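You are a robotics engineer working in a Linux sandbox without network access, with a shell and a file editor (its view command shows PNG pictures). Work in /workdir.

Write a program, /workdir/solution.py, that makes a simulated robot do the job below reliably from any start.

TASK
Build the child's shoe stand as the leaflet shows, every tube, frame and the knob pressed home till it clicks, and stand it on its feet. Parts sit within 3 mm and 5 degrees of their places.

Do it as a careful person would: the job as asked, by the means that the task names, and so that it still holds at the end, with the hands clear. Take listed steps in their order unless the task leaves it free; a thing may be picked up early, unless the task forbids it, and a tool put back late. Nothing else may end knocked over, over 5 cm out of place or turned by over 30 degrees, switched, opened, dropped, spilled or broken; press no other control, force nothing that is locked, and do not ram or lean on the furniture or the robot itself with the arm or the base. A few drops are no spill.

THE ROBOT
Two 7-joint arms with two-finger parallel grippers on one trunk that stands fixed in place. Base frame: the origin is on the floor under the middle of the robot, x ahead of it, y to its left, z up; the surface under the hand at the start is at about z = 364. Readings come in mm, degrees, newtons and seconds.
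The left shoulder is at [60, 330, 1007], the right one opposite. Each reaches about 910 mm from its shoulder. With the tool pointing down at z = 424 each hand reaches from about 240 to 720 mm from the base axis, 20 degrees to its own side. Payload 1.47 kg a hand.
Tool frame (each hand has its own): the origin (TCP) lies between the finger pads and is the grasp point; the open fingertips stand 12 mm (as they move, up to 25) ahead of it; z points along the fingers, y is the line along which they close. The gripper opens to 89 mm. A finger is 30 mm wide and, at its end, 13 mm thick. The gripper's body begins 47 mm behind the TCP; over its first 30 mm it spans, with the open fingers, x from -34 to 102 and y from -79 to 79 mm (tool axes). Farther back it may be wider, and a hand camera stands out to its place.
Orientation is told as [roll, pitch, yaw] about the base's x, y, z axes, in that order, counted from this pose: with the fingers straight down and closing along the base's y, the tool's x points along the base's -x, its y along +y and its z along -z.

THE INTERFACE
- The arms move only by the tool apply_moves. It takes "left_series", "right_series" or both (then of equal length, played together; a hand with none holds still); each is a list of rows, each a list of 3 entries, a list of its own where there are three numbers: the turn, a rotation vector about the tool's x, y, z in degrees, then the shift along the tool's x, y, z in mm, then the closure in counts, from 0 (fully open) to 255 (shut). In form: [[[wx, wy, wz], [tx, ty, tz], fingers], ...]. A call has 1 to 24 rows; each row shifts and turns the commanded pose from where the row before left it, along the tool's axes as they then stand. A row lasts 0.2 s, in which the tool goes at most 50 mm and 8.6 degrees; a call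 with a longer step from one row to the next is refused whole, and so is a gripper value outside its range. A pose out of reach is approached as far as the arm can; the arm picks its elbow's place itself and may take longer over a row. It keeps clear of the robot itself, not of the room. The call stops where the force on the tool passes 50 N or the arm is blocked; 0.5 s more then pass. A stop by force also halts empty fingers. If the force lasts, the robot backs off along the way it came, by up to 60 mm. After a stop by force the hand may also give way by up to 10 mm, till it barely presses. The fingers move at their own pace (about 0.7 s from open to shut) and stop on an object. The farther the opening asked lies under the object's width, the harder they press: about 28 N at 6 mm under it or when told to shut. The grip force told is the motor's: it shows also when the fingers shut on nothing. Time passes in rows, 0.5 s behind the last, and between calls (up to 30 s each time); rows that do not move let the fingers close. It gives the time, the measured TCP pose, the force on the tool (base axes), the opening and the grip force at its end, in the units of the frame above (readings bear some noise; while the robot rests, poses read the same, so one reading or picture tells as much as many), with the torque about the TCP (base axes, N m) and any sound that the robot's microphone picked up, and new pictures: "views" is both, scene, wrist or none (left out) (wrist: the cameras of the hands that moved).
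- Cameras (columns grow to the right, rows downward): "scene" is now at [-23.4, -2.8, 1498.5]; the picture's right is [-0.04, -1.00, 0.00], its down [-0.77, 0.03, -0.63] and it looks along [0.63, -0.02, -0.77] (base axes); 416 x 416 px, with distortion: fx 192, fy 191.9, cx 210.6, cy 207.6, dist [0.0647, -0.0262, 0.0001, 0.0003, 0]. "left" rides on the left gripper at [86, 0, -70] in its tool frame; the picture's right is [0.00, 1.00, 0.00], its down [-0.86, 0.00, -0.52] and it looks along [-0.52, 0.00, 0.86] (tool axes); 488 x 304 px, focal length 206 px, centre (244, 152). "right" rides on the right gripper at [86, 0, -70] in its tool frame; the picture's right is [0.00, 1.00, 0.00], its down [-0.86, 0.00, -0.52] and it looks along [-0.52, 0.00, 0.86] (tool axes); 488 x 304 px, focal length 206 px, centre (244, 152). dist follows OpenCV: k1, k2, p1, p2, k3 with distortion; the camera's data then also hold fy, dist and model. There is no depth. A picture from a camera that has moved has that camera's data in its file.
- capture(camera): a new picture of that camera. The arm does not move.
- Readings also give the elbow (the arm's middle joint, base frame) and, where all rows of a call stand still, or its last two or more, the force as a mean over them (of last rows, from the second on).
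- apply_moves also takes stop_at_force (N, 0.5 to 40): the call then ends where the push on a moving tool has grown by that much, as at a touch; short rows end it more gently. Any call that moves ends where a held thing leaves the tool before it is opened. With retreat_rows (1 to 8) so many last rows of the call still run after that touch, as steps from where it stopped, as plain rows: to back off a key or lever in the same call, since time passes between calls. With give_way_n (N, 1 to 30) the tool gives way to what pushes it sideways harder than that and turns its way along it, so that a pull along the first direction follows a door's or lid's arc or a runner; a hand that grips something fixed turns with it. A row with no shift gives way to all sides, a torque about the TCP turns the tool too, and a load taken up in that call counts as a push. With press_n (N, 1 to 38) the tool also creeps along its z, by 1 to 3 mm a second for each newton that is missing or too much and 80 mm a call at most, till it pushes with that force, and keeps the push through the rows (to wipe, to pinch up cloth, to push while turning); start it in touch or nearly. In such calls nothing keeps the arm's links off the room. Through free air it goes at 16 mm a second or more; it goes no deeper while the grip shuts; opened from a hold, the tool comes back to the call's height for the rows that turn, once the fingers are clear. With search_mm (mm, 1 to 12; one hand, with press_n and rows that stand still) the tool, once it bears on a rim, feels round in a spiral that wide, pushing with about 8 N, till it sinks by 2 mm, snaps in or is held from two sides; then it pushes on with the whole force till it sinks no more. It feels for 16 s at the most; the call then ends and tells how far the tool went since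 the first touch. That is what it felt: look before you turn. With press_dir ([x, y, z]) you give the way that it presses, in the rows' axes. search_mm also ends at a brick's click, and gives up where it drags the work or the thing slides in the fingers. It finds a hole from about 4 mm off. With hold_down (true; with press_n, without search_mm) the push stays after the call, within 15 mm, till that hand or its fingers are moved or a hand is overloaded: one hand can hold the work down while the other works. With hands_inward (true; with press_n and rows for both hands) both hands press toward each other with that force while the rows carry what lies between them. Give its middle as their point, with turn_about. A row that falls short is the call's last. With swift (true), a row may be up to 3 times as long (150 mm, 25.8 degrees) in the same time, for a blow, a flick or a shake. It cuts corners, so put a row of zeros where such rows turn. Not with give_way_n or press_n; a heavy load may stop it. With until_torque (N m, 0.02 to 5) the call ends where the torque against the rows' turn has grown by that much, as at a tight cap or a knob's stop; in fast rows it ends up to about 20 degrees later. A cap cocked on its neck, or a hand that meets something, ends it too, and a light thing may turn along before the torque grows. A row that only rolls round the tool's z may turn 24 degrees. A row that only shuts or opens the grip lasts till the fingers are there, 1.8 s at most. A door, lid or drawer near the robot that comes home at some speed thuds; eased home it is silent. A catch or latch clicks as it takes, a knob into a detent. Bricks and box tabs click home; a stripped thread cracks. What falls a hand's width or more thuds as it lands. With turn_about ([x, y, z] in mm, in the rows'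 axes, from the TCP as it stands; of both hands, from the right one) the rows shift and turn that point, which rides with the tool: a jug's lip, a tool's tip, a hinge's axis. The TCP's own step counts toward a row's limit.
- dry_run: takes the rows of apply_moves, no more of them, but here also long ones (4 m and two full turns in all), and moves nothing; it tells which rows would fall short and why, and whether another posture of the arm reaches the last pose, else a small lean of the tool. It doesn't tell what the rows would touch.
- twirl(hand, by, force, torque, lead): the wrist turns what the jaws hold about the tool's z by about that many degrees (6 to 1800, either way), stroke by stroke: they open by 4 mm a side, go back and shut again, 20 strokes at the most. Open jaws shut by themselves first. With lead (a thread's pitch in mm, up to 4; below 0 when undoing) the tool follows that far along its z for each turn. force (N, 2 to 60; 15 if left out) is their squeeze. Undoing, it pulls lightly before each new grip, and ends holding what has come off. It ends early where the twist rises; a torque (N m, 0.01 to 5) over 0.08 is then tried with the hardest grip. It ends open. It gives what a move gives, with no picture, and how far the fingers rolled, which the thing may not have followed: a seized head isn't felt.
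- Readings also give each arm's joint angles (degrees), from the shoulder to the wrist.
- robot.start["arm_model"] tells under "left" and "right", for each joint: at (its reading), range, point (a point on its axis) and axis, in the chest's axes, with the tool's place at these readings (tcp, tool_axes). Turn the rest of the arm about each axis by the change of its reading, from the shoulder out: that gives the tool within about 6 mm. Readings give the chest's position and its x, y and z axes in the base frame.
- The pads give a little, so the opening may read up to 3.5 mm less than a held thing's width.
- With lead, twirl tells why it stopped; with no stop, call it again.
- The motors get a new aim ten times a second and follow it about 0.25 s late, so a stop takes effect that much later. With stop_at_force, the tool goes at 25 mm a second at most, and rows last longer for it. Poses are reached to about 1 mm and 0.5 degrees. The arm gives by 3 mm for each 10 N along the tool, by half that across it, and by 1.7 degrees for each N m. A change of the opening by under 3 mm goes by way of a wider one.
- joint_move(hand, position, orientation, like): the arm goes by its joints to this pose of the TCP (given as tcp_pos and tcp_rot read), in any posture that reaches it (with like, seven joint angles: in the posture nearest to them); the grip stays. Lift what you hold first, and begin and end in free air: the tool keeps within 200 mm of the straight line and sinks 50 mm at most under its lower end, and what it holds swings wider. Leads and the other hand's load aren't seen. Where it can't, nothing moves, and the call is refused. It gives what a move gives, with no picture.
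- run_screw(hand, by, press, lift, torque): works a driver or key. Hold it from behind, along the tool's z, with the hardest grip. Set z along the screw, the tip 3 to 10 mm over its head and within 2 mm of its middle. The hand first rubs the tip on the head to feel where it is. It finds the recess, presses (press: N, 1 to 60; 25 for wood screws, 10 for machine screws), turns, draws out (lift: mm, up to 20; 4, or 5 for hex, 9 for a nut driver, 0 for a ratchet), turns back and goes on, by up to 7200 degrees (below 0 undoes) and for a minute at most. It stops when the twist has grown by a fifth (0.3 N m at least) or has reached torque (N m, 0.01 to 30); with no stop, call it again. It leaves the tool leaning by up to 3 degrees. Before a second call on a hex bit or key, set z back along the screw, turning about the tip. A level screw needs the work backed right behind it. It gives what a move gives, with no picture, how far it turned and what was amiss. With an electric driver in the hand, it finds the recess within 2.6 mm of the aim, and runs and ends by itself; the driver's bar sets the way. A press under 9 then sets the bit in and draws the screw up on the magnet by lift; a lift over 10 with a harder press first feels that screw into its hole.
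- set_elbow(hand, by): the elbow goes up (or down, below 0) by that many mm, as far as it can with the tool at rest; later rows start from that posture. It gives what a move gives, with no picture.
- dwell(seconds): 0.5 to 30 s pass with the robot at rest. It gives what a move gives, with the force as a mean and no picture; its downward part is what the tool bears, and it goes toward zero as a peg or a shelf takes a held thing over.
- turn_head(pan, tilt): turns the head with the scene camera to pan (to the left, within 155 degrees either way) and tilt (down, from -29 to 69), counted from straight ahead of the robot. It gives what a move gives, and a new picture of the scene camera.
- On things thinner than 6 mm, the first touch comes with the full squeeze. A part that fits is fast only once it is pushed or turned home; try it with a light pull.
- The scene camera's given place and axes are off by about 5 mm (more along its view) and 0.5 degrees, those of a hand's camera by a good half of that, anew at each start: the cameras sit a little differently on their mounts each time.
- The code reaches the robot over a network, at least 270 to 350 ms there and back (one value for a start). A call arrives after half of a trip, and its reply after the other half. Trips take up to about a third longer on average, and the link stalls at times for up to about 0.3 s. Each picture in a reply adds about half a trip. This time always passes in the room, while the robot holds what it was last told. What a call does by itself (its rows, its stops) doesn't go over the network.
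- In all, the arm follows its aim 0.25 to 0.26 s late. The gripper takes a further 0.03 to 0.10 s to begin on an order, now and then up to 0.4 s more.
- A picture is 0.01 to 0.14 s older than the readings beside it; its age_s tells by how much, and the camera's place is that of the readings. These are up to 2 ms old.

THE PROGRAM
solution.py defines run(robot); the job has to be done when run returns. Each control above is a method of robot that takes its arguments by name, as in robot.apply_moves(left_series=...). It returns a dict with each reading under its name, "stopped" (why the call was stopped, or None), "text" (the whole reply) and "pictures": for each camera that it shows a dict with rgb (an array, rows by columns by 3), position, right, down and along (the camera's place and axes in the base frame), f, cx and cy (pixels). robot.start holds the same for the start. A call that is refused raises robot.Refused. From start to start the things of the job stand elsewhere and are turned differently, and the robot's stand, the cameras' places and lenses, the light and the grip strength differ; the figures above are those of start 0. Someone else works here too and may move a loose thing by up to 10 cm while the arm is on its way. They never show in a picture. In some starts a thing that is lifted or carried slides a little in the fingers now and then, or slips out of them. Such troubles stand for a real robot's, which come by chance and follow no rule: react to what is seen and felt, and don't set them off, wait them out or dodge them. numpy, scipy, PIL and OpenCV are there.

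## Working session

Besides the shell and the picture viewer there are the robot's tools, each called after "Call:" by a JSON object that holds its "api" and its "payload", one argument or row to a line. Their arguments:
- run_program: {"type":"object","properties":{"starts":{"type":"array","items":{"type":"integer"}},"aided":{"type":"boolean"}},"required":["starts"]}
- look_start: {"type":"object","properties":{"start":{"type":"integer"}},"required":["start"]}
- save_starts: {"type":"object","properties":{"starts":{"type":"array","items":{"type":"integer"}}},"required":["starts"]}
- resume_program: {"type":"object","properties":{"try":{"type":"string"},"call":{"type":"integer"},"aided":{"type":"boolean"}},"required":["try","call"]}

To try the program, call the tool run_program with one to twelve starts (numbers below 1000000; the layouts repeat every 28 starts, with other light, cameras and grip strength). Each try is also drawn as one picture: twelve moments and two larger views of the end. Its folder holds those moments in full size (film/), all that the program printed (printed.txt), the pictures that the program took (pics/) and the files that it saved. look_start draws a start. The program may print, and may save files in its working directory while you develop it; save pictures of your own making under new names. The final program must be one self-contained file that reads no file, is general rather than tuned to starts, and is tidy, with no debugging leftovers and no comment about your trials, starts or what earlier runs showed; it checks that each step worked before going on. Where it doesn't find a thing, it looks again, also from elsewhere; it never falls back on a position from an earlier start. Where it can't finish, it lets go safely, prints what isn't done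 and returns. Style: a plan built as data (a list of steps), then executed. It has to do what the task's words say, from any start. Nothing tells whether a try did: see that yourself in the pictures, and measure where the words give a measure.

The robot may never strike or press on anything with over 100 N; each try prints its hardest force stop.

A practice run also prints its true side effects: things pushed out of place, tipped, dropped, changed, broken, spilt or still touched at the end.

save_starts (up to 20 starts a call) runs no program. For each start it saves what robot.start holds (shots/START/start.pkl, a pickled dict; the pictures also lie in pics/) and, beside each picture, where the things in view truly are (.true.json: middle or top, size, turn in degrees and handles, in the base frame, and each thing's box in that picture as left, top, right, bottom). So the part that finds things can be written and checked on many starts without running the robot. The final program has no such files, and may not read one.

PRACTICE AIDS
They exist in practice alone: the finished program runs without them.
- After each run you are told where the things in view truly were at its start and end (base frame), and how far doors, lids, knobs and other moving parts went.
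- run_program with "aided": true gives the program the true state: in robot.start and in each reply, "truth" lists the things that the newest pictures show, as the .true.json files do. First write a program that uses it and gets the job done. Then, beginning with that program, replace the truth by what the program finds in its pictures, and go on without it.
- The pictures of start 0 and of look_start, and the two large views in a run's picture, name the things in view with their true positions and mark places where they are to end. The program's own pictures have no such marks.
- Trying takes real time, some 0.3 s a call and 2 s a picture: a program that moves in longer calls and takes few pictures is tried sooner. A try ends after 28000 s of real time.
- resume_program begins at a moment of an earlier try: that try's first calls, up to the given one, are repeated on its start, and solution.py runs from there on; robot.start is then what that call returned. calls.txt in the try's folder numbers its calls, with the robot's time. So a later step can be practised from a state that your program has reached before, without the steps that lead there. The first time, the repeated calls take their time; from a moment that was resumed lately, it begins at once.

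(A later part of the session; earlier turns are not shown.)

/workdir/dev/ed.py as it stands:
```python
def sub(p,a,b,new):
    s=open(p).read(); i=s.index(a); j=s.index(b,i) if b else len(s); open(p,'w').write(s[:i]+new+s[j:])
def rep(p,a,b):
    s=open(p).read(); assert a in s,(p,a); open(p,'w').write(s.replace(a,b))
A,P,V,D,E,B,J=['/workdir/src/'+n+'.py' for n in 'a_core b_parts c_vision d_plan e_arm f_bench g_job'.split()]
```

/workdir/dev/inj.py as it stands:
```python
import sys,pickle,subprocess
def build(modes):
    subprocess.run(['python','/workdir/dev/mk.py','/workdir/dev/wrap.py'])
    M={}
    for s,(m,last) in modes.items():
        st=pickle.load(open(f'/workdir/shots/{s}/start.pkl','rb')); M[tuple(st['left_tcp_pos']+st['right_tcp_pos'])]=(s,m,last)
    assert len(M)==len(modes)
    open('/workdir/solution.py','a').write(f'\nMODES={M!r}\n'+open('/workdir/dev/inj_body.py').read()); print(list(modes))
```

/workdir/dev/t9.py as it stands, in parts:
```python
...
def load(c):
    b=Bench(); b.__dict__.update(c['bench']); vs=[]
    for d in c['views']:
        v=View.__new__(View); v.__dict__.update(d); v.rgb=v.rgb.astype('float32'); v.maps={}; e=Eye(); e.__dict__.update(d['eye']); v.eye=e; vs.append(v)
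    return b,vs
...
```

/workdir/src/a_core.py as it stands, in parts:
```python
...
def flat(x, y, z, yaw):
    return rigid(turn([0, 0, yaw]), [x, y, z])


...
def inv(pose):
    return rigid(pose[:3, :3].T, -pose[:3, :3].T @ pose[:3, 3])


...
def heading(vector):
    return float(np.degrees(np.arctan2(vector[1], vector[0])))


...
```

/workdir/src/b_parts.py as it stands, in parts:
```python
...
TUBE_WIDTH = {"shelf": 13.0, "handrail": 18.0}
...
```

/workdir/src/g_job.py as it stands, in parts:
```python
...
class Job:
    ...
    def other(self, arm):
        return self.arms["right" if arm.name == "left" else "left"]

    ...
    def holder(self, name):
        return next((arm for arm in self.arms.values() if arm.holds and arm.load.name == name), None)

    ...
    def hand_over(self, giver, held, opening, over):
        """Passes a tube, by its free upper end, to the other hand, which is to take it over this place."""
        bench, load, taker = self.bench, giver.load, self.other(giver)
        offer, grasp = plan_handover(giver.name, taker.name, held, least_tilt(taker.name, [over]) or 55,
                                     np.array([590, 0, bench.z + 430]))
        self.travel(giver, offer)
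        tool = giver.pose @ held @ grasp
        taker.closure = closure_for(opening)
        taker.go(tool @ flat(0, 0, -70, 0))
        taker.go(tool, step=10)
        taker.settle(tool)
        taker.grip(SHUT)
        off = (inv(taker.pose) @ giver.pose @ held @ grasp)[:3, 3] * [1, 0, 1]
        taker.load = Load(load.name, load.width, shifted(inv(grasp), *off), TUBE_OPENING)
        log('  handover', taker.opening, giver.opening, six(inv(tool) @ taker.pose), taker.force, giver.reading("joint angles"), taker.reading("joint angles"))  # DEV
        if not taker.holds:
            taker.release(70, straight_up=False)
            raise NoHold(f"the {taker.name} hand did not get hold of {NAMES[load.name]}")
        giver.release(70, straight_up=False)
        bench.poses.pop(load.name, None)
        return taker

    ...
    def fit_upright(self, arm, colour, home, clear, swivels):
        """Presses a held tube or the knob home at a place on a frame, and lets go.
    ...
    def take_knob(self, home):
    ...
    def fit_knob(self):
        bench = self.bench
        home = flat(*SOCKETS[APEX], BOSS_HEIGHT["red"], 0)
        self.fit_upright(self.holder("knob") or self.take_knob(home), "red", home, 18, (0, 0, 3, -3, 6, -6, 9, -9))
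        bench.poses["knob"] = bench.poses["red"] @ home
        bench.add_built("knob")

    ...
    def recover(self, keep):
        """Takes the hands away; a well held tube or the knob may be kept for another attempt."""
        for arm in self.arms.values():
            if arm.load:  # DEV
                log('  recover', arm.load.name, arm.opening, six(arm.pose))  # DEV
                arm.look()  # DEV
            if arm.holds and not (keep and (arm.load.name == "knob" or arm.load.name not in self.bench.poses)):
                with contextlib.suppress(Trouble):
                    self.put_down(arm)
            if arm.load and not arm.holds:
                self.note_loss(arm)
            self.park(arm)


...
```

```bash
cd /workdir && cat > /tmp/e.py <<'EOF'
import sys; sys.path.insert(0,'/workdir/dev')
from ed import *
rep(J,'''        bench, load, taker = self.bench, giver.load, self.other(giver)
        offer, grasp''','''        bench, load, taker = self.bench, giver.load, self.other(giver)
        held = held @ flat(0, 0, 0, heading(inv(held)[:3, 1]) - 90)     # its y along the line of the pads
        offer, grasp''')
rep(J,'''self.fit_upright(self.holder("knob") or self.take_knob(home), "red", home, 18, (0, 0, 3, -3, 6, -6, 9, -9))''','''self.fit_upright(self.take_knob(home), "red", home, 18, (0, 0, 4, -4, 8, -8))''')
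rep(J,'''a well held tube or the knob may be kept''','''a well held tube may be kept''')
rep(J,'''(keep and (arm.load.name == "knob" or arm.load.name not in self.bench.poses))''','''(keep and arm.load.name in TUBE_WIDTH)''')
from inj import *
build({
 2:({2:('p',8,0),3:('p',-8,0),4:('p',12,0),5:('p',-12,0),6:('p',10,3)},6),
 3:({2:('p',-6,4),3:('p',6,4),4:('p',-14,0),5:('p',14,0),6:('p',-10,3)},6),
 4:({2:('p',5,0),3:('p',-5,6),4:('p',9,6),5:('p',-9,2),6:('p',7,0)},6),
 5:({8:('p',8,0),9:('p',-8,0),10:('p',12,0),11:('p',-12,0),12:('p',10,3)},12),
 6:({2:'d',3:'d',4:'d',5:'d',6:'d'},6),
 7:({2:'d',3:'d',4:'d',5:'d',6:'d'},6),
 8:({2:'d',3:'d',4:'d',5:'d',6:'d'},6),
 9:({2:'d',3:'d',4:'d',5:'d',6:'d'},6),
 10:({8:'d',9:'d',10:'d',11:'d',12:'d'},12),
 11:({8:'d',9:'d',10:'d',11:'d',12:'d'},12),
 12:({8:'d',9:'d',10:'d',11:'d',12:'d'},12),
 13:({8:'d',9:'d',10:'d',11:'d',12:'d'},12),
})
EOF
python /tmp/e.py; grep -n "keep and" src/g_job.py
```

```text
[2, 3, 4, 5, 6, 7, 8, 9, 10, 11, 12, 13]
656:            if arm.holds and not (keep and arm.load.name in TUBE_WIDTH):
```

```bash
cd /workdir && sed -i 's/(keep and arm.load.name in TUBE_WIDTH)/(keep and arm.load.name not in self.bench.poses)/' src/g_job.py && sed -i '/^rep(J/,/^from inj/{/^from inj/!d}' /tmp/e.py && python /tmp/e.py && grep -n "keep and" solution.py
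```

```text
[2, 3, 4, 5, 6, 7, 8, 9, 10, 11, 12, 13]
1850:            if arm.holds and not (keep and arm.load.name not in self.bench.poses):
```

Call:
{"api": "run_program", "payload": {
  "starts": [2,3,4,5,6,7,8,9,10,11,12,13],
  "aided": true
}}

```text
start 2: the program ran to its end; ended at 612 s after 284 calls; force stops 0; side effects: none; picture: runs/027_start2/film.png
truly, at the start (base frame, mm): blue side frame middle [695.0, -86.0, 750.0], turned -91.0 degrees; shelf tube middle [639.0, 90.0, 815.0], turned -85.0 degrees; shelf tube middle [635.0, 136.0, 815.0], turned -85.0 degrees; shelf tube middle [632.0, 183.0, 815.0], turned -85.0 degrees; shelf tube middle [628.0, 230.0, 815.0], turned -85.0 degrees; handrail tube middle [624.0, 277.0, 815.0], turned -85.0 degrees; white middle frame middle [848.0, 151.0, 755.0], turned -91.0 degrees; shelf tube middle [654.0, -268.0, 815.0], turned -85.0 degrees; shelf tube middle [658.0, -315.0, 815.0], turned -85.0 degrees; shelf tube middle [662.0, -362.0, 815.0], turned -85.0 degrees; shelf tube middle [665.0, -408.0, 815.0], turned -85.0 degrees; handrail tube middle [669.0, -455.0, 815.0], turned -85.0 degrees; red side frame middle [837.0, -329.0, 755.0], turned -91.0 degrees; hanging knob middle [617.0, -301.0, 782.0], turned 140.0 degrees; parts board middle [632.0, -364.0, 753.0], turned -85.0 degrees
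truly, at the end (base frame, mm): blue side frame middle [735.0, -85.0, 750.0], turned -177.0 degrees; shelf tube middle [818.0, -128.0, 818.0], turned 34.0 degrees; shelf tube middle [812.0, -32.0, 818.0], turned 87.0 degrees; shelf tube middle [703.0, -135.0, 818.0], turned -97.0 degrees; shelf tube middle [697.0, -39.0, 818.0], turned 91.0 degrees; handrail tube middle [625.0, -92.0, 818.0], turned -158.0 degrees; white middle frame middle [848.0, 151.0, 755.0], turned -91.0 degrees; shelf tube middle [654.0, -268.0, 815.0], turned -85.0 degrees; shelf tube middle [658.0, -315.0, 815.0], turned -85.0 degrees; shelf tube middle [662.0, -362.0, 815.0], turned -85.0 degrees; shelf tube middle [665.0, -408.0, 815.0], turned -85.0 degrees; handrail tube middle [669.0, -455.0, 815.0], turned -85.0 degrees; red side frame middle [837.0, -329.0, 755.0], turned -91.0 degrees; hanging knob middle [617.0, -301.0, 782.0], turned 140.0 degrees; parts board middle [632.0, -364.0, 753.0], turned -85.0 degrees; parts board middle [602.0, 181.0, 753.0], turned -85.0 degrees
The shoe stand is built and stands on its feet.

start 3: the program ran to its end; ended at 926 s after 465 calls; force stops 0; side effects: kidrack tube3 on the floor; picture: runs/027_start3/film.png
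truly, at the start (base frame, mm): blue side frame middle [685.0, -9.0, 750.0], turned -3.0 degrees; shelf tube middle [626.0, 188.0, 815.0], turned -100.0 degrees; shelf tube middle [634.0, 234.0, 815.0], turned -100.0 degrees; shelf tube middle [643.0, 280.0, 815.0], turned -100.0 degrees; shelf tube middle [651.0, 326.0, 815.0], turned -100.0 degrees; handrail tube middle [660.0, 373.0, 815.0], turned -100.0 degrees; white middle frame middle [808.0, 245.0, 755.0], turned -90.0 degrees; shelf tube middle [669.0, -185.0, 815.0], turned -92.0 degrees; shelf tube middle [668.0, -232.0, 815.0], turned -92.0 degrees; shelf tube middle [666.0, -279.0, 815.0], turned -92.0 degrees; shelf tube middle [664.0, -326.0, 815.0], turned -92.0 degrees; handrail tube middle [662.0, -372.0, 815.0], turned -92.0 degrees; red side frame middle [857.0, -258.0, 755.0], turned -106.0 degrees; hanging knob middle [600.0, -192.0, 782.0], turned -137.0 degrees
truly, at the end (base frame, mm): blue side frame middle [700.0, 1.0, 750.0], turned -179.0 degrees; shelf tube middle [781.0, -46.0, 818.0], turned 84.0 degrees; shelf tube middle [780.0, 50.0, 818.0], turned -176.0 degrees; shelf tube middle [665.0, 49.0, 818.0], turned -180.0 degrees; handrail tube middle [590.0, 0.0, 818.0], turned 42.0 degrees; white middle frame middle [808.0, 245.0, 755.0], turned -90.0 degrees; shelf tube middle [669.0, -185.0, 815.0], turned -92.0 degrees; shelf tube middle [668.0, -232.0, 815.0], turned -92.0 degrees; shelf tube middle [666.0, -279.0, 815.0], turned -92.0 degrees; shelf tube middle [664.0, -326.0, 815.0], turned -92.0 degrees; red side frame middle [857.0, -258.0, 755.0], turned -106.0 degrees; hanging knob middle [600.0, -192.0, 782.0], turned -137.0 degrees; parts board middle [636.0, -277.0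, 753.0], turned -92.0 degrees; parts board middle [613.0, 286.0, 753.0], turned -101.0 degrees; leaflet middle [1014.0, 112.0, 873.0], turned -91.0 degrees
The shoe stand is built and stands on its feet.

start 4: the program ran to its end; ended at 970 s after 471 calls; force stops 0; side effects: kidrack board2 tipped; kidrack tube1 on the floor; kidrack tube3 on the floor; kidrack board2 on the floor; kidrack tube6 on the floor; kidrack tube7 on the floor; picture: runs/027_start4/film.png
truly, at the start (base frame, mm): blue side frame middle [687.0, -67.0, 750.0], turned -88.0 degrees; shelf tube middle [675.0, 154.0, 815.0], turned -86.0 degrees; shelf tube middle [671.0, 201.0, 815.0], turned -86.0 degrees; shelf tube middle [668.0, 247.0, 815.0], turned -86.0 degrees; shelf tube middle [664.0, 294.0, 815.0], turned -86.0 degrees; handrail tube middle [661.0, 341.0, 815.0], turned -86.0 degrees; white middle frame middle [828.0, 178.0, 755.0], turned -88.0 degrees; shelf tube middle [663.0, -245.0, 815.0], turned -92.0 degrees; shelf tube middle [661.0, -292.0, 815.0], turned -92.0 degrees; shelf tube middle [660.0, -339.0, 815.0], turned -92.0 degrees; shelf tube middle [658.0, -386.0, 815.0], turned -92.0 degrees; handrail tube middle [657.0, -432.0, 815.0], turned -92.0 degrees; red side frame middle [842.0, -302.0, 755.0], turned -88.0 degrees; hanging knob middle [603.0, -432.0, 782.0], turned 146.0 degrees
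truly, at the end (base frame, mm): blue side frame middle [172.0, -352.0, 115.0], turned -25.0 degrees; shelf tube middle [115.0, -286.0, 39.0], turned 78.0 degrees; shelf tube middle [136.0, -243.0, 123.0], turned 64.0 degrees; shelf tube middle [219.0, -335.0, 39.0], turned -21.0 degrees; shelf tube middle [240.0, -292.0, 123.0], turned 55.0 degrees; handrail tube middle [297.0, -346.0, 81.0], turned -42.0 degrees; white middle frame middle [828.0, 178.0, 755.0], turned -88.0 degrees; shelf tube middle [307.0, -384.0, 7.0], turned -98.0 degrees; shelf tube middle [173.0, -256.0, 7.0], turned 95.0 degrees; red side frame middle [842.0, -302.0, 755.0], turned -88.0 degrees
The shoe stand is built and stands on its feet.

start 5: the program ran to its end; ended at 838 s after 386 calls; force stops 0; side effects: none; picture: runs/027_start5/film.png
truly, at the start (base frame, mm): blue side frame middle [675.0, -51.0, 750.0], turned -93.0 degrees; shelf tube middle [648.0, 134.0, 815.0], turned -84.0 degrees; shelf tube middle [643.0, 181.0, 815.0], turned -84.0 degrees; shelf tube middle [639.0, 228.0, 815.0], turned -84.0 degrees; shelf tube middle [634.0, 274.0, 815.0], turned -84.0 degrees; handrail tube middle [629.0, 321.0, 815.0], turned -84.0 degrees; white middle frame middle [835.0, 181.0, 755.0], turned -93.0 degrees; shelf tube middle [660.0, -231.0, 815.0], turned -90.0 degrees; shelf tube middle [660.0, -278.0, 815.0], turned -90.0 degrees; shelf tube middle [660.0, -325.0, 815.0], turned -90.0 degrees; shelf tube middle [660.0, -372.0, 815.0], turned -90.0 degrees; handrail tube middle [660.0, -419.0, 815.0], turned -90.0 degrees; red side frame middle [826.0, -342.0, 755.0], turned 71.0 degrees; hanging knob middle [597.0, -419.0, 782.0], turned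 46.0 degrees
truly, at the end (base frame, mm): blue side frame middle [682.0, -51.0, 750.0], turned 176.0 degrees; shelf tube middle [758.0, -104.0, 818.0], turned 175.0 degrees; shelf tube middle [764.0, -8.0, 818.0], turned -180.0 degrees; shelf tube middle [644.0, -97.0, 818.0], turned 170.0 degrees; shelf tube middle [650.0, -1.0, 818.0], turned 177.0 degrees; handrail tube middle [572.0, -44.0, 818.0], turned -130.0 degrees; white middle frame middle [682.0, -51.0, 891.0], turned 176.0 degrees; shelf tube middle [764.0, -8.0, 964.0], turned -130.0 degrees; shelf tube middle [630.0, 63.0, 747.0], turned 128.0 degrees; shelf tube middle [650.0, -1.0, 964.0], turned -126.0 degrees; shelf tube middle [644.0, -97.0, 964.0], turned -154.0 degrees; handrail tube middle [572.0, -44.0, 964.0], turned -36.0 degrees; red side frame middle [826.0, -342.0, 755.0], turned 71.0 degrees; hanging knob middle [597.0, -419.0, 782.0], turned 46.0 degrees; parts board middle [609.0, 225.0, 753.0], turned -84.0 degrees; parts board middle [630.0, -325.0, 753.0], turned -90.0 degrees
The shoe stand is built and stands on its feet.

start 6: the program ran to its end; ended at 811 s after 412 calls; force stops 0; side effects: none; picture: runs/027_start6/film.png
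truly, at the start (base frame, mm): blue side frame middle [673.0, 6.0, 750.0], turned -90.0 degrees; shelf tube middle [662.0, 183.0, 815.0], turned -92.0 degrees; shelf tube middle [664.0, 229.0, 815.0], turned -92.0 degrees; shelf tube middle [666.0, 276.0, 815.0], turned -92.0 degrees; shelf tube middle [668.0, 323.0, 815.0], turned -92.0 degrees; handrail tube middle [670.0, 370.0, 815.0], turned -92.0 degrees; white middle frame middle [820.0, 247.0, 755.0], turned -90.0 degrees; shelf tube middle [660.0, -181.0, 815.0], turned -90.0 degrees; shelf tube middle [660.0, -228.0, 815.0], turned -90.0 degrees; shelf tube middle [660.0, -275.0, 815.0], turned -90.0 degrees; shelf tube middle [660.0, -322.0, 815.0], turned -90.0 degrees; handrail tube middle [660.0, -369.0, 815.0], turned -90.0 degrees; red side frame middle [823.0, -233.0, 755.0], turned -90.0 degrees; hanging knob middle [591.0, -298.0, 782.0], turned 74.0 degrees; parts board middle [636.0, 278.0, 753.0], turned -92.0 degrees
truly, at the end (base frame, mm): blue side frame middle [699.0, -3.0, 750.0], turned 180.0 degrees; shelf tube middle [778.0, -51.0, 818.0], turned 51.0 degrees; shelf tube middle [779.0, 45.0, 818.0], turned -47.0 degrees; shelf tube middle [663.0, -51.0, 818.0], turned 152.0 degrees; shelf tube middle [664.0, 45.0, 818.0], turned 174.0 degrees; handrail tube middle [589.0, -2.0, 818.0], turned -1.0 degrees; white middle frame middle [820.0, 247.0, 755.0], turned -90.0 degrees; shelf tube middle [660.0, -181.0, 815.0], turned -90.0 degrees; shelf tube middle [660.0, -228.0, 815.0], turned -90.0 degrees; shelf tube middle [660.0, -275.0, 815.0], turned -90.0 degrees; shelf tube middle [660.0, -322.0, 815.0], turned -90.0 degrees; handrail tube middle [660.0, -369.0, 815.0], turned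 -90.0 degrees; red side frame middle [823.0, -233.0, 755.0], turned -90.0 degrees; hanging knob middle [591.0, -298.0, 782.0], turned 74.0 degrees; parts board middle [630.0, -275.0, 753.0], turned -90.0 degrees; parts board middle [636.0, 278.0, 753.0], turned -92.0 degrees
The shoe stand is built and stands on its feet.

start 7: the program ran to its end; ended at 637 s after 333 calls; force stops 0; side effects: none; picture: runs/027_start7/film.png
truly, at the start (base frame, mm): blue side frame middle [677.0, -9.0, 750.0], turned -87.0 degrees; shelf tube middle [622.0, 177.0, 815.0], turned -96.0 degrees; shelf tube middle [626.0, 223.0, 815.0], turned -96.0 degrees; shelf tube middle [631.0, 270.0, 815.0], turned -96.0 degrees; shelf tube middle [636.0, 317.0, 815.0], turned -96.0 degrees; handrail tube middle [641.0, 364.0, 815.0], turned -96.0 degrees; white middle frame middle [817.0, 309.0, 755.0], turned 102.0 degrees; shelf tube middle [660.0, -181.0, 815.0], turned -90.0 degrees; shelf tube middle [660.0, -228.0, 815.0], turned -90.0 degrees; shelf tube middle [660.0, -275.0, 815.0], turned -90.0 degrees; shelf tube middle [660.0, -322.0, 815.0], turned -90.0 degrees; handrail tube middle [660.0, -369.0, 815.0], turned -90.0 degrees; red side frame middle [840.0, -350.0, 755.0], turned -96.0 degrees; hanging knob middle [606.0, -272.0, 782.0], turned -4.0 degrees
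truly, at the end (base frame, mm): blue side frame middle [717.0, 4.0, 750.0], turned 177.0 degrees; shelf tube middle [794.0, -47.0, 818.0], turned 148.0 degrees; shelf tube middle [798.0, 49.0, 818.0], turned 170.0 degrees; shelf tube middle [679.0, -42.0, 818.0], turned -107.0 degrees; shelf tube middle [684.0, 54.0, 818.0], turned -168.0 degrees; handrail tube middle [607.0, 9.0, 818.0], turned -120.0 degrees; white middle frame middle [817.0, 309.0, 755.0], turned 102.0 degrees; shelf tube middle [660.0, -181.0, 815.0], turned -90.0 degrees; shelf tube middle [660.0, -228.0, 815.0], turned -90.0 degrees; shelf tube middle [660.0, -275.0, 815.0], turned -90.0 degrees; shelf tube middle [660.0, -322.0, 815.0], turned -90.0 degrees; handrail tube middle [660.0, -369.0, 815.0], turned -90.0 degrees; red side frame middle [840.0, -350.0, 755.0], turned -96.0 degrees; hanging knob middle [606.0, -272.0, 782.0], turned -4.0 degrees; parts board middle [602.0, 273.0, 753.0], turned -96.0 degrees; parts board middle [630.0, -275.0, 753.0], turned -90.0 degrees
The shoe stand is built and stands on its feet.

start 8: the program ran to its end; ended at 684 s after 365 calls; force stops 0; side effects: none; picture: runs/027_start8/film.png
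truly, at the start (base frame, mm): blue side frame middle [617.0, 24.0, 750.0], turned 88.0 degrees; shelf tube middle [624.0, 200.0, 815.0], turned -98.0 degrees; shelf tube middle [630.0, 247.0, 815.0], turned -98.0 degrees; shelf tube middle [637.0, 293.0, 815.0], turned -98.0 degrees; shelf tube middle [644.0, 340.0, 815.0], turned -98.0 degrees; handrail tube middle [651.0, 386.0, 815.0], turned -98.0 degrees; white middle frame middle [840.0, 191.0, 755.0], turned 97.0 degrees; shelf tube middle [660.0, -168.0, 815.0], turned -85.0 degrees; shelf tube middle [664.0, -215.0, 815.0], turned -85.0 degrees; shelf tube middle [668.0, -262.0, 815.0], turned -85.0 degrees; shelf tube middle [672.0, -309.0, 815.0], turned -85.0 degrees; handrail tube middle [676.0, -355.0, 815.0], turned -85.0 degrees; red side frame middle [808.0, -235.0, 755.0], turned -90.0 degrees; hanging knob middle [628.0, -258.0, 782.0], turned -179.0 degrees
truly, at the end (base frame, mm): blue side frame middle [650.0, -23.0, 750.0], turned -172.0 degrees; shelf tube middle [735.0, -59.0, 818.0], turned 168.0 degrees; shelf tube middle [722.0, 36.0, 818.0], turned -146.0 degrees; shelf tube middle [622.0, -75.0, 818.0], turned 68.0 degrees; shelf tube middle [608.0, 20.0, 818.0], turned 161.0 degrees; handrail tube middle [541.0, -38.0, 818.0], turned -18.0 degrees; white middle frame middle [840.0, 191.0, 755.0], turned 97.0 degrees; shelf tube middle [660.0, -168.0, 815.0], turned -85.0 degrees; shelf tube middle [664.0, -215.0, 815.0], turned -85.0 degrees; shelf tube middle [668.0, -262.0, 815.0], turned -85.0 degrees; shelf tube middle [672.0, -309.0, 815.0], turned -85.0 degrees; handrail tube middle [676.0, -355.0, 815.0], turned -85.0 degrees; red side frame middle [808.0, -235.0,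 755.0], turned -90.0 degrees; hanging knob middle [628.0, -258.0, 782.0], turned -179.0 degrees; parts board middle [638.0, -265.0, 753.0], turned -85.0 degrees; parts board middle [607.0, 298.0, 753.0], turned -98.0 degrees
The shoe stand is built and stands on its feet.

start 9: the program ran to its end; ended at 807 s after 403 calls; force stops 0; side effects: none; picture: runs/027_start9/film.png
truly, at the start (base frame, mm): blue side frame middle [691.0, -96.0, 750.0], turned -88.0 degrees; shelf tube middle [658.0, 83.0, 815.0], turned -91.0 degrees; shelf tube middle [659.0, 130.0, 815.0], turned -91.0 degrees; shelf tube middle [660.0, 177.0, 815.0], turned -91.0 degrees; shelf tube middle [661.0, 224.0, 815.0], turned -91.0 degrees; handrail tube middle [662.0, 271.0, 815.0], turned -91.0 degrees; white middle frame middle [830.0, 150.0, 755.0], turned -88.0 degrees; shelf tube middle [673.0, -270.0, 815.0], turned -92.0 degrees; shelf tube middle [671.0, -317.0, 815.0], turned -92.0 degrees; shelf tube middle [669.0, -364.0, 815.0], turned -92.0 degrees; shelf tube middle [668.0, -411.0, 815.0], turned -92.0 degrees; handrail tube middle [666.0, -458.0, 815.0], turned -92.0 degrees; red side frame middle [847.0, -330.0, 755.0], turned -88.0 degrees; hanging knob middle [621.0, -302.0, 782.0], turned -141.0 degrees; parts board middle [640.0, -363.0, 753.0], turned -92.0 degrees
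truly, at the end (base frame, mm): blue side frame middle [666.0, -72.0, 750.0], turned -179.0 degrees; shelf tube middle [747.0, -118.0, 818.0], turned -6.0 degrees; shelf tube middle [744.0, -22.0, 818.0], turned -177.0 degrees; shelf tube middle [632.0, -120.0, 818.0], turned -49.0 degrees; shelf tube middle [630.0, -25.0, 818.0], turned 123.0 degrees; handrail tube middle [556.0, -74.0, 818.0], turned -121.0 degrees; white middle frame middle [830.0, 150.0, 755.0], turned -88.0 degrees; shelf tube middle [673.0, -270.0, 815.0], turned -92.0 degrees; shelf tube middle [671.0, -317.0, 815.0], turned -92.0 degrees; shelf tube middle [669.0, -364.0, 815.0], turned -92.0 degrees; shelf tube middle [668.0, -411.0, 815.0], turned -92.0 degrees; handrail tube middle [666.0, -458.0, 815.0], turned -92.0 degrees; red side frame middle [847.0, -330.0, 755.0], turned -88.0 degrees; hanging knob middle [621.0, -302.0, 782.0], turned -141.0 degrees; parts board middle [630.0, 178.0, 753.0], turned -91.0 degrees; parts board middle [640.0, -363.0, 753.0], turned -92.0 degrees
The shoe stand is built and stands on its feet.

start 10: the program ran to its end; ended at 1073 s after 562 calls; force stops 0; side effects: kidrack tube9 on the floor; picture: runs/027_start10/film.png
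truly, at the start (base frame, mm): blue side frame middle [660.0, 5.0, 750.0], turned -90.0 degrees; shelf tube middle [651.0, 186.0, 815.0], turned -94.0 degrees; shelf tube middle [654.0, 233.0, 815.0], turned -94.0 degrees; shelf tube middle [657.0, 280.0, 815.0], turned -94.0 degrees; shelf tube middle [660.0, 327.0, 815.0], turned -94.0 degrees; handrail tube middle [663.0, 374.0, 815.0], turned -94.0 degrees; white middle frame middle [835.0, 283.0, 755.0], turned 86.0 degrees; shelf tube middle [677.0, -175.0, 815.0], turned -92.0 degrees; shelf tube middle [675.0, -222.0, 815.0], turned -92.0 degrees; shelf tube middle [674.0, -269.0, 815.0], turned -92.0 degrees; shelf tube middle [672.0, -316.0, 815.0], turned -92.0 degrees; handrail tube middle [671.0, -363.0, 815.0], turned -92.0 degrees; red side frame middle [808.0, -235.0, 755.0], turned -90.0 degrees; hanging knob middle [632.0, -333.0, 782.0], turned 56.0 degrees
truly, at the end (base frame, mm): blue side frame middle [690.0, 3.0, 750.0], turned 180.0 degrees; shelf tube middle [770.0, -45.0, 818.0], turned -178.0 degrees; shelf tube middle [770.0, 51.0, 818.0], turned -171.0 degrees; shelf tube middle [655.0, -45.0, 818.0], turned 178.0 degrees; shelf tube middle [655.0, 51.0, 818.0], turned -175.0 degrees; handrail tube middle [580.0, 3.0, 818.0], turned -122.0 degrees; white middle frame middle [690.0, 3.0, 891.0], turned 180.0 degrees; shelf tube middle [770.0, 51.0, 964.0], turned 85.0 degrees; shelf tube middle [770.0, -45.0, 964.0], turned -134.0 degrees; shelf tube middle [655.0, 51.0, 964.0], turned 141.0 degrees; shelf tube middle [136.0, -245.0, 7.0], turned 112.0 degrees; handrail tube middle [613.0, -164.0, 776.0], turned -7.0 degrees; red side frame middle [808.0, -234.0, 755.0], turned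 -90.0 degrees; hanging knob middle [632.0, -333.0, 782.0], turned 56.0 degrees; parts board middle [627.0, 282.0, 753.0], turned -94.0 degrees; parts board middle [644.0, -268.0, 753.0], turned -92.0 degrees
The shoe stand is built and stands on its feet.

start 11: the program ran to its end; ended at 930 s after 444 calls; force stops 0; side effects: none; picture: runs/027_start11/film.png
truly, at the start (base frame, mm): blue side frame middle [665.0, -12.0, 750.0], turned -89.0 degrees; shelf tube middle [666.0, 190.0, 815.0], turned -88.0 degrees; shelf tube middle [665.0, 237.0, 815.0], turned -88.0 degrees; shelf tube middle [664.0, 284.0, 815.0], turned -88.0 degrees; shelf tube middle [662.0, 331.0, 815.0], turned -88.0 degrees; handrail tube middle [661.0, 378.0, 815.0], turned -88.0 degrees; white middle frame middle [807.0, 232.0, 755.0], turned -89.0 degrees; shelf tube middle [660.0, -181.0, 815.0], turned -90.0 degrees; shelf tube middle [660.0, -228.0, 815.0], turned -90.0 degrees; shelf tube middle [660.0, -275.0, 815.0], turned -90.0 degrees; shelf tube middle [660.0, -322.0, 815.0], turned -90.0 degrees; handrail tube middle [660.0, -369.0, 815.0], turned -90.0 degrees; red side frame middle [819.0, -248.0, 755.0], turned -89.0 degrees; hanging knob middle [584.0, -170.0, 782.0], turned 85.0 degrees
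truly, at the end (base frame, mm): blue side frame middle [699.0, -4.0, 750.0], turned 180.0 degrees; shelf tube middle [778.0, -52.0, 818.0], turned -177.0 degrees; shelf tube middle [778.0, 44.0, 818.0], turned -172.0 degrees; shelf tube middle [663.0, -52.0, 818.0], turned 178.0 degrees; shelf tube middle [663.0, 44.0, 818.0], turned -175.0 degrees; handrail tube middle [588.0, -4.0, 818.0], turned -122.0 degrees; white middle frame middle [699.0, -4.0, 891.0], turned -180.0 degrees; shelf tube middle [747.0, -118.0, 747.0], turned 73.0 degrees; shelf tube middle [778.0, -52.0, 964.0], turned -141.0 degrees; shelf tube middle [650.0, -160.0, 773.0], turned -180.0 degrees; shelf tube middle [663.0, -52.0, 964.0], turned -78.0 degrees; handrail tube middle [588.0, -4.0, 964.0], turned -56.0 degrees; red side frame middle [819.0, -249.0, 755.0], turned -88.0 degrees; hanging knob middle [584.0, -170.0, 782.0], turned 85.0 degrees; parts board middle [630.0, -275.0, 753.0], turned -90.0 degrees; parts board middle [633.0, 284.0, 753.0], turned -88.0 degrees
The shoe stand is built and stands on its feet.

start 12: the program ran to its end; ended at 1336 s after 654 calls; force stops 0; side effects: kidrack tube8 on the floor; picture: runs/027_start12/film.png
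truly, at the start (base frame, mm): blue side frame middle [686.0, 11.0, 750.0], turned -95.0 degrees; shelf tube middle [674.0, 204.0, 815.0], turned -87.0 degrees; shelf tube middle [672.0, 251.0, 815.0], turned -87.0 degrees; shelf tube middle [670.0, 298.0, 815.0], turned -87.0 degrees; shelf tube middle [667.0, 345.0, 815.0], turned -87.0 degrees; handrail tube middle [665.0, 392.0, 815.0], turned -87.0 degrees; white middle frame middle [852.0, 239.0, 755.0], turned -95.0 degrees; shelf tube middle [669.0, -178.0, 815.0], turned -93.0 degrees; shelf tube middle [667.0, -225.0, 815.0], turned -93.0 degrees; shelf tube middle [664.0, -272.0, 815.0], turned -93.0 degrees; shelf tube middle [661.0, -319.0, 815.0], turned -93.0 degrees; handrail tube middle [659.0, -366.0, 815.0], turned -93.0 degrees; red side frame middle [815.0, -240.0, 755.0], turned -95.0 degrees; hanging knob middle [598.0, -258.0, 782.0], turned -128.0 degrees
truly, at the end (base frame, mm): blue side frame middle [704.0, 1.0, 750.0], turned 179.0 degrees; shelf tube middle [783.0, -48.0, 818.0], turned -179.0 degrees; shelf tube middle [785.0, 48.0, 818.0], turned -172.0 degrees; shelf tube middle [668.0, -46.0, 818.0], turned 177.0 degrees; shelf tube middle [670.0, 50.0, 818.0], turned -177.0 degrees; handrail tube middle [594.0, 4.0, 818.0], turned -122.0 degrees; white middle frame middle [704.0, 1.0, 891.0], turned 179.0 degrees; shelf tube middle [769.0, -105.0, 747.0], turned -99.0 degrees; shelf tube middle [783.0, -48.0, 964.0], turned -80.0 degrees; shelf tube middle [73.0, 414.0, 7.0], turned -133.0 degrees; shelf tube middle [668.0, -46.0, 964.0], turned -122.0 degrees; handrail tube middle [594.0, 4.0, 964.0], turned 169.0 degrees; red side frame middle [815.0, -240.0, 755.0],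 turned -95.0 degrees; hanging knob middle [598.0, -258.0, 782.0], turned -128.0 degrees; parts board middle [634.0, -270.0, 753.0], turned -93.0 degrees; parts board middle [639.0, 295.0, 753.0], turned -87.0 degrees
The shoe stand is built and stands on its feet.

start 13: the program ran to its end; ended at 1527 s after 780 calls; force stops 0; side effects: kidrack tube10 on the floor; picture: runs/027_start13/film.png
truly, at the start (base frame, mm): blue side frame middle [681.0, 7.0, 750.0], turned -90.0 degrees; shelf tube middle [640.0, 204.0, 815.0], turned -95.0 degrees; shelf tube middle [644.0, 251.0, 815.0], turned -95.0 degrees; shelf tube middle [648.0, 298.0, 815.0], turned -95.0 degrees; shelf tube middle [652.0, 345.0, 815.0], turned -95.0 degrees; handrail tube middle [656.0, 391.0, 815.0], turned -95.0 degrees; white middle frame middle [828.0, 247.0, 755.0], turned -90.0 degrees; shelf tube middle [667.0, -180.0, 815.0], turned -90.0 degrees; shelf tube middle [667.0, -227.0, 815.0], turned -90.0 degrees; shelf tube middle [667.0, -274.0, 815.0], turned -90.0 degrees; shelf tube middle [666.0, -321.0, 815.0], turned -90.0 degrees; handrail tube middle [666.0, -368.0, 815.0], turned -90.0 degrees; red side frame middle [830.0, -233.0, 755.0], turned -90.0 degrees; hanging knob middle [602.0, -314.0, 782.0], turned 179.0 degrees
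truly, at the end (base frame, mm): blue side frame middle [706.0, -14.0, 750.0], turned -153.0 degrees; shelf tube middle [799.0, -21.0, 818.0], turned -151.0 degrees; shelf tube middle [756.0, 64.0, 818.0], turned -145.0 degrees; shelf tube middle [696.0, -73.0, 818.0], turned -155.0 degrees; shelf tube middle [653.0, 12.0, 818.0], turned -148.0 degrees; handrail tube middle [608.0, -64.0, 818.0], turned -95.0 degrees; white middle frame middle [706.0, -14.0, 891.0], turned -153.0 degrees; shelf tube middle [755.0, 65.0, 964.0], turned 4.0 degrees; shelf tube middle [799.0, -21.0, 964.0], turned -65.0 degrees; shelf tube middle [696.0, -73.0, 964.0], turned -101.0 degrees; shelf tube middle [723.0, -38.0, 810.0], turned -135.0 degrees; handrail tube middle [379.0, -89.0, 9.0], turned -112.0 degrees; red side frame middle [840.0, -250.0, 755.0], turned -87.0 degrees; hanging knob middle [601.0, -321.0, 782.0], turned 178.0 degrees; parts board middle [618.0, 300.0, 753.0], turned -95.0 degrees; parts board middle [635.0, -282.0, 753.0], turned -91.0 degrees
The shoe stand is built and stands on its feet.
```

```bash
cd /workdir; grep -v "   see \|^calib\|^stock\|knobs" runs/027_start4/log.txt | sed 's/  */ /g' | cut -c1-170 | sed -n 8,120p
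```

```text
 in hand [-0.15 -0.03 0.36 0.04 -0.08 0.03] 515 0.89 12.1
== 2 press a lower shelf tube into the blue frame call 49 t 118.3 154
 took shelf 12.7 [ 0.42 -0.06 -0.42 -0.04 0.2 0.05]
PIVOT 5 0
 press 10 [ 2.94 0.03 11.16] [0.1 0.6 1. ] 12.7 0
 press 10 [ 0.99 -0.62 13.07] [ 0.6 -0.9 0.8] 12.3 0
 search [-2.51 3.78 10.77] [-1.2 -1.8 8. ] 0
TROUBLE 70 a shelf tube did not click home
 recover shelf 12.3 [755.24 -87.58 893.16 179.8 -35.3 -30.6 ]
 handover 12.7 12.7 [ 1.63 -1.07 -0.51 0.02 0.03 -0.41] [-3.1 -1. 1.1] [-29.9, 5.9, 42.0, 105.5, 79.3, 60.0, 15.5] [66.6, -6.5, -51.0, 130.3, 131.5, 65.0, -111.2]
 spotted blue 237 0.88 [ 17.78 -10.8 0.24]
 find blue [658.8 -35.8 740. ] [ 659.56 -35.48 740. -0. 0. -179.45] 254 0.72
 gauge -12.62 [ 0.6 0.1 -0.2]
 # 101 ['heard: snap']
 press 10 [ 0.68 -1.28 0.5 ] [0. 0.5 0.4] 12.7 1
== 3 press the other lower shelf tube into the blue frame call 103 t 235.4 287
 took shelf 12.9 [ 0.07 -1.67 -0.9 -0.22 0. 0.26]
PIVOT -5 6
 press 10 [-0.69 -0.98 5.83] [0.8 0. 0.6] 12.9 0
 press 10 [0.39 0.32 6.45] [-0.7 0.3 1.1] 12.9 0
 search [-6.21 0.22 4.25] [-0.7 -0.9 8.1] 0
TROUBLE 129 a shelf tube did not click home
 recover shelf 12.9 [ 735.01 15.92 900.59 -179.9 -29.7 -25.3 ]
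 handover 12.6 12.9 [0.38 0.24 0.23 0.33 0.13 0.13] [-0.7 -1.2 0.8] [-34.8, 5.2, 45.9, 105.3, 78.7, 61.7, 16.4] [64.1, 0.5, -52.5, 128.4, 130.9, 76.3, -104.9]
 gauge -6.87 [-0.1 0.5 0.1]
 # 151 ['heard: snap']
 press 10 [1.48 0.42 0.02] [ 0.2 -0.1 1.8] 12.6 1
== 4 press an upper shelf tube into the blue frame call 153 t 348.8 421
 took shelf 12.5 [-3.19 0.29 -1.81 -0.09 0.3 -0.02]
PIVOT 9 6
 press 10 [ -0.81 -1. -13.36] [-0.1 -0.1 -0.2] 12.5 0
TROUBLE 170 a shelf tube went past its place
 recover shelf 12.5 [625.41 -83.31 907.94 179.8 -16.6 -35.8 ]
 handover 12.8 12.5 [ 0.41 0.91 -0.07 -0.26 0.15 0.1 ] [-2.6 -0.1 0. ] [-20.9, -11.3, 34.6, 117.1, 92.3, 48.6, -55.6] [-3.8, 18.5, 9.3, 102.7, 95.7, 86.6, 22.8]
TROUBLE 184 the right hand has no free way
 recover shelf 12.8 [ 603.7 -48.5 1146.63 -79.4 54. 7.4 ]
 handover 12.7 12.8 [ 0.39 0.34 0.28 -0.12 -0.19 0.14] [-0.4 -0.7 0.2] [1.5, 17.4, 5.6, 88.3, 75.2, 80.8, 16.3] [46.4, -5.0, -29.3, 134.4, 144.0, 69.3, -117.2]
 gauge -6.76 [ 0.6 -0.7 0.6]
 # 207 ['heard: snap']
 press 10 [ 0.67 -1.2 0.14] [0.1 0.5 0. ] 12.7 1
== 5 press the other upper shelf tube into the blue frame call 209 t 466.2 546
 took shelf 12.9 [-0.48 -0.98 -0.75 -0.06 0.1 -0.29]
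PIVOT -9 2
 press 10 [ 1.46 0.17 -11.32] [-0.5 -0.4 5.5] 12.9 0
TROUBLE 224 a shelf tube went past its place
 recover shelf 12.9 [634.26 8.03 903.36 179.7 -34.1 -29. ]
 handover 12.9 12.9 [ 0.38 0.47 -0.96 -0.22 -0.03 0.13] [ 2.2 -2.1 0.6] [117.6, -35.6, -86.1, 108.1, 45.0, 34.5, 29.5] [88.6, -8.7, -73.6, 129.4, 129.1, 65.6, -111.7]
 gauge -9.49 [ 1.3 -0.7 0.4]
 # 248 ['heard: snap']
 press 10 [ 2.24 -0.86 -0.11] [-0.7 0. 1. ] 12.9 1
== 6 press a handrail tube into the blue frame call 250 t 545.5 635
 took handrail 18.0 [-1.45 0.92 2.29 -0.03 -0.4 -0.14]
PIVOT 7 0
 press 10 [ 0.75 -0.75 11.74] [ 0.8 -0.3 1.2] 18.0 0
 press 10 [-0.8 -0.41 11.84] [0.5 0.3 0.4] 18.0 0
 # 275 STOP stopped in row 3 (left hand): it sank and bears again, or is held from two sides; the commanded pose is now the measured one
 search [ -4.8 -0.91 -11.06] [0.6 0.2 0.3] 0
TROUBLE 276 a handrail tube went past its place
 recover handrail 18.0 [552.81 -36.24 896.65 180. -17.5 -35.9 ]
 handover 17.6 18.0 [ 0.23 0.35 -0.62 -0.15 0.32 0.16] [-0.9 -1.6 -0.6] [22.6, -7.2, -3.1, 115.7, 88.7, 40.7, -56.8] [-2.9, 18.4, 8.1, 103.1, 96.7, 86.6, 22.6]
 # 293 ['heard: snap']
 gauge -21.57 [0.5 0.1 0. ]
 find blue [658.27 -37.05 740. ] None
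 # 306 ['heard: thud, thud, thud']
 # 306 STOP stopped in row 11 (right hand): the held thing left the tool; the commanded pose is now the measured one
 park trouble a handrail tube slipped from the fingers [24.3, -32.7, -24.1, 135.4, -19.4, 53.4, 20.0]
 # 307 ['heard: thud, thud, thud, thud']
TROUBLE 314 a handrail tube slipped from the fingers
 recover handrail 0.0 [704.24 270.33 930.24 179.3 -62. 43.7 ]
 took handrail 0.0 [-0.4 0.2 1.43 0.35 -0.1 0.12]
 find blue [658.27 -37.05 740. ] None
 find blue [798. 396. 740.] None
 find blue [750. 392. 740.] None
 find blue [802. 380. 740.] None
 find blue [612. -46. 740.] None
 find blue [836. -46. 740.] None
 find blue [612. 162. 740.] None
 find blue [ 612. -254. 740.] None
 find blue [836. 162. 740.] None
 find blue [ 836. -254. 740.] None
 find blue [612. 370. 740.] None
 find blue [ 612. -462. 740.] None
 find blue [836. 370. 740.] None
 find blue [ 836. -462. 740.] None
TROUBLE 470 the blue frame was not found
GAVE UP the blue frame was not found
end 471 1034
```

```bash
cd /workdir && for s in 3 5; do echo "--- $s"; grep -v "   see \|^calib\|^stock\|knobs\|slanted\|took\|in hand\|snap'" runs/027_start$s/log.txt | sed 's/  */ /g' | cut -c1-120 | awk '/PIVOT/{on=1} on' | grep -v "find .* None\|recover" | awk '/^==/{if(bad)printf "%s", buf; buf=""; bad=0} {buf=buf $0 "\n"} /GAVE|thud/{bad=1} END{if(bad)printf "%s", buf}'; done; grep -h gauge runs/027_start[235]/log.txt | cut -c1-16 | tr '\n' ' '
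```

```text
--- 3
== 4 press an upper shelf tube into the blue frame call 211 t 458.1 576
PIVOT -14 0
 press 10 [ 0.83 -0.19 -9.45] [-1.4 0.4 5.3] 12.8 0
TROUBLE 227 a shelf tube went past its place
 handover 12.8 12.8 [ 0.54 1.9 -1.37 -0.4 -0.04 -0. ] [ 1. -2.2 -0.4] [139.3, -10.2, -123.9, 104.1, 75.7, 56.2, 16.3] [5
 # 242 ['heard: thud, thud, thud']
 # 242 STOP stopped in row 11 (right hand): the held thing left the tool; the commanded pose is now the measured one
TROUBLE 242 a shelf tube slipped from the fingers
 unwind left [-106.1, -16.3, 137.4, 122.3, 31.0, 15.6, -22.8] True
 unwind left [37.6, 34.2, -24.7, 108.2, -47.3, -19.5, 51.8] True
 unwind right [-150.2, -35.6, 137.9, 98.0, 46.1, 27.4, -29.9] True
TROUBLE 369 a shelf tube was not found
GAVE UP a shelf tube was not found
--- 5
== 9 press the other lower shelf tube into the white frame call 203 t 417.0 467
PIVOT -8 0
 press 10 [ 0.99 0.43 -15.2 ] [-0.1 0. -0.4] 12.9 0
TROUBLE 217 a shelf tube went past its place
TROUBLE 223 the left arm did not get there (out of reach)
TROUBLE 231 the left arm did not get there (out of reach)
TROUBLE 239 the left arm did not get there (out of reach)
TROUBLE 247 the left arm did not get there (out of reach)
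GAVE UP the left arm did not get there (out of reach)
  gauge -11.77 [   gauge -10.81 [   gauge -10.59 [   gauge -9.89 [-   gauge -7.26 [-   gauge -6.91 [    gauge -1.8 [ 0   gauge -0.48 [0   gauge -8.23 [-   gauge -0.76 [0   gauge 0.56 [0.   gauge -11.34 [   gauge -8.6 [0. 
```

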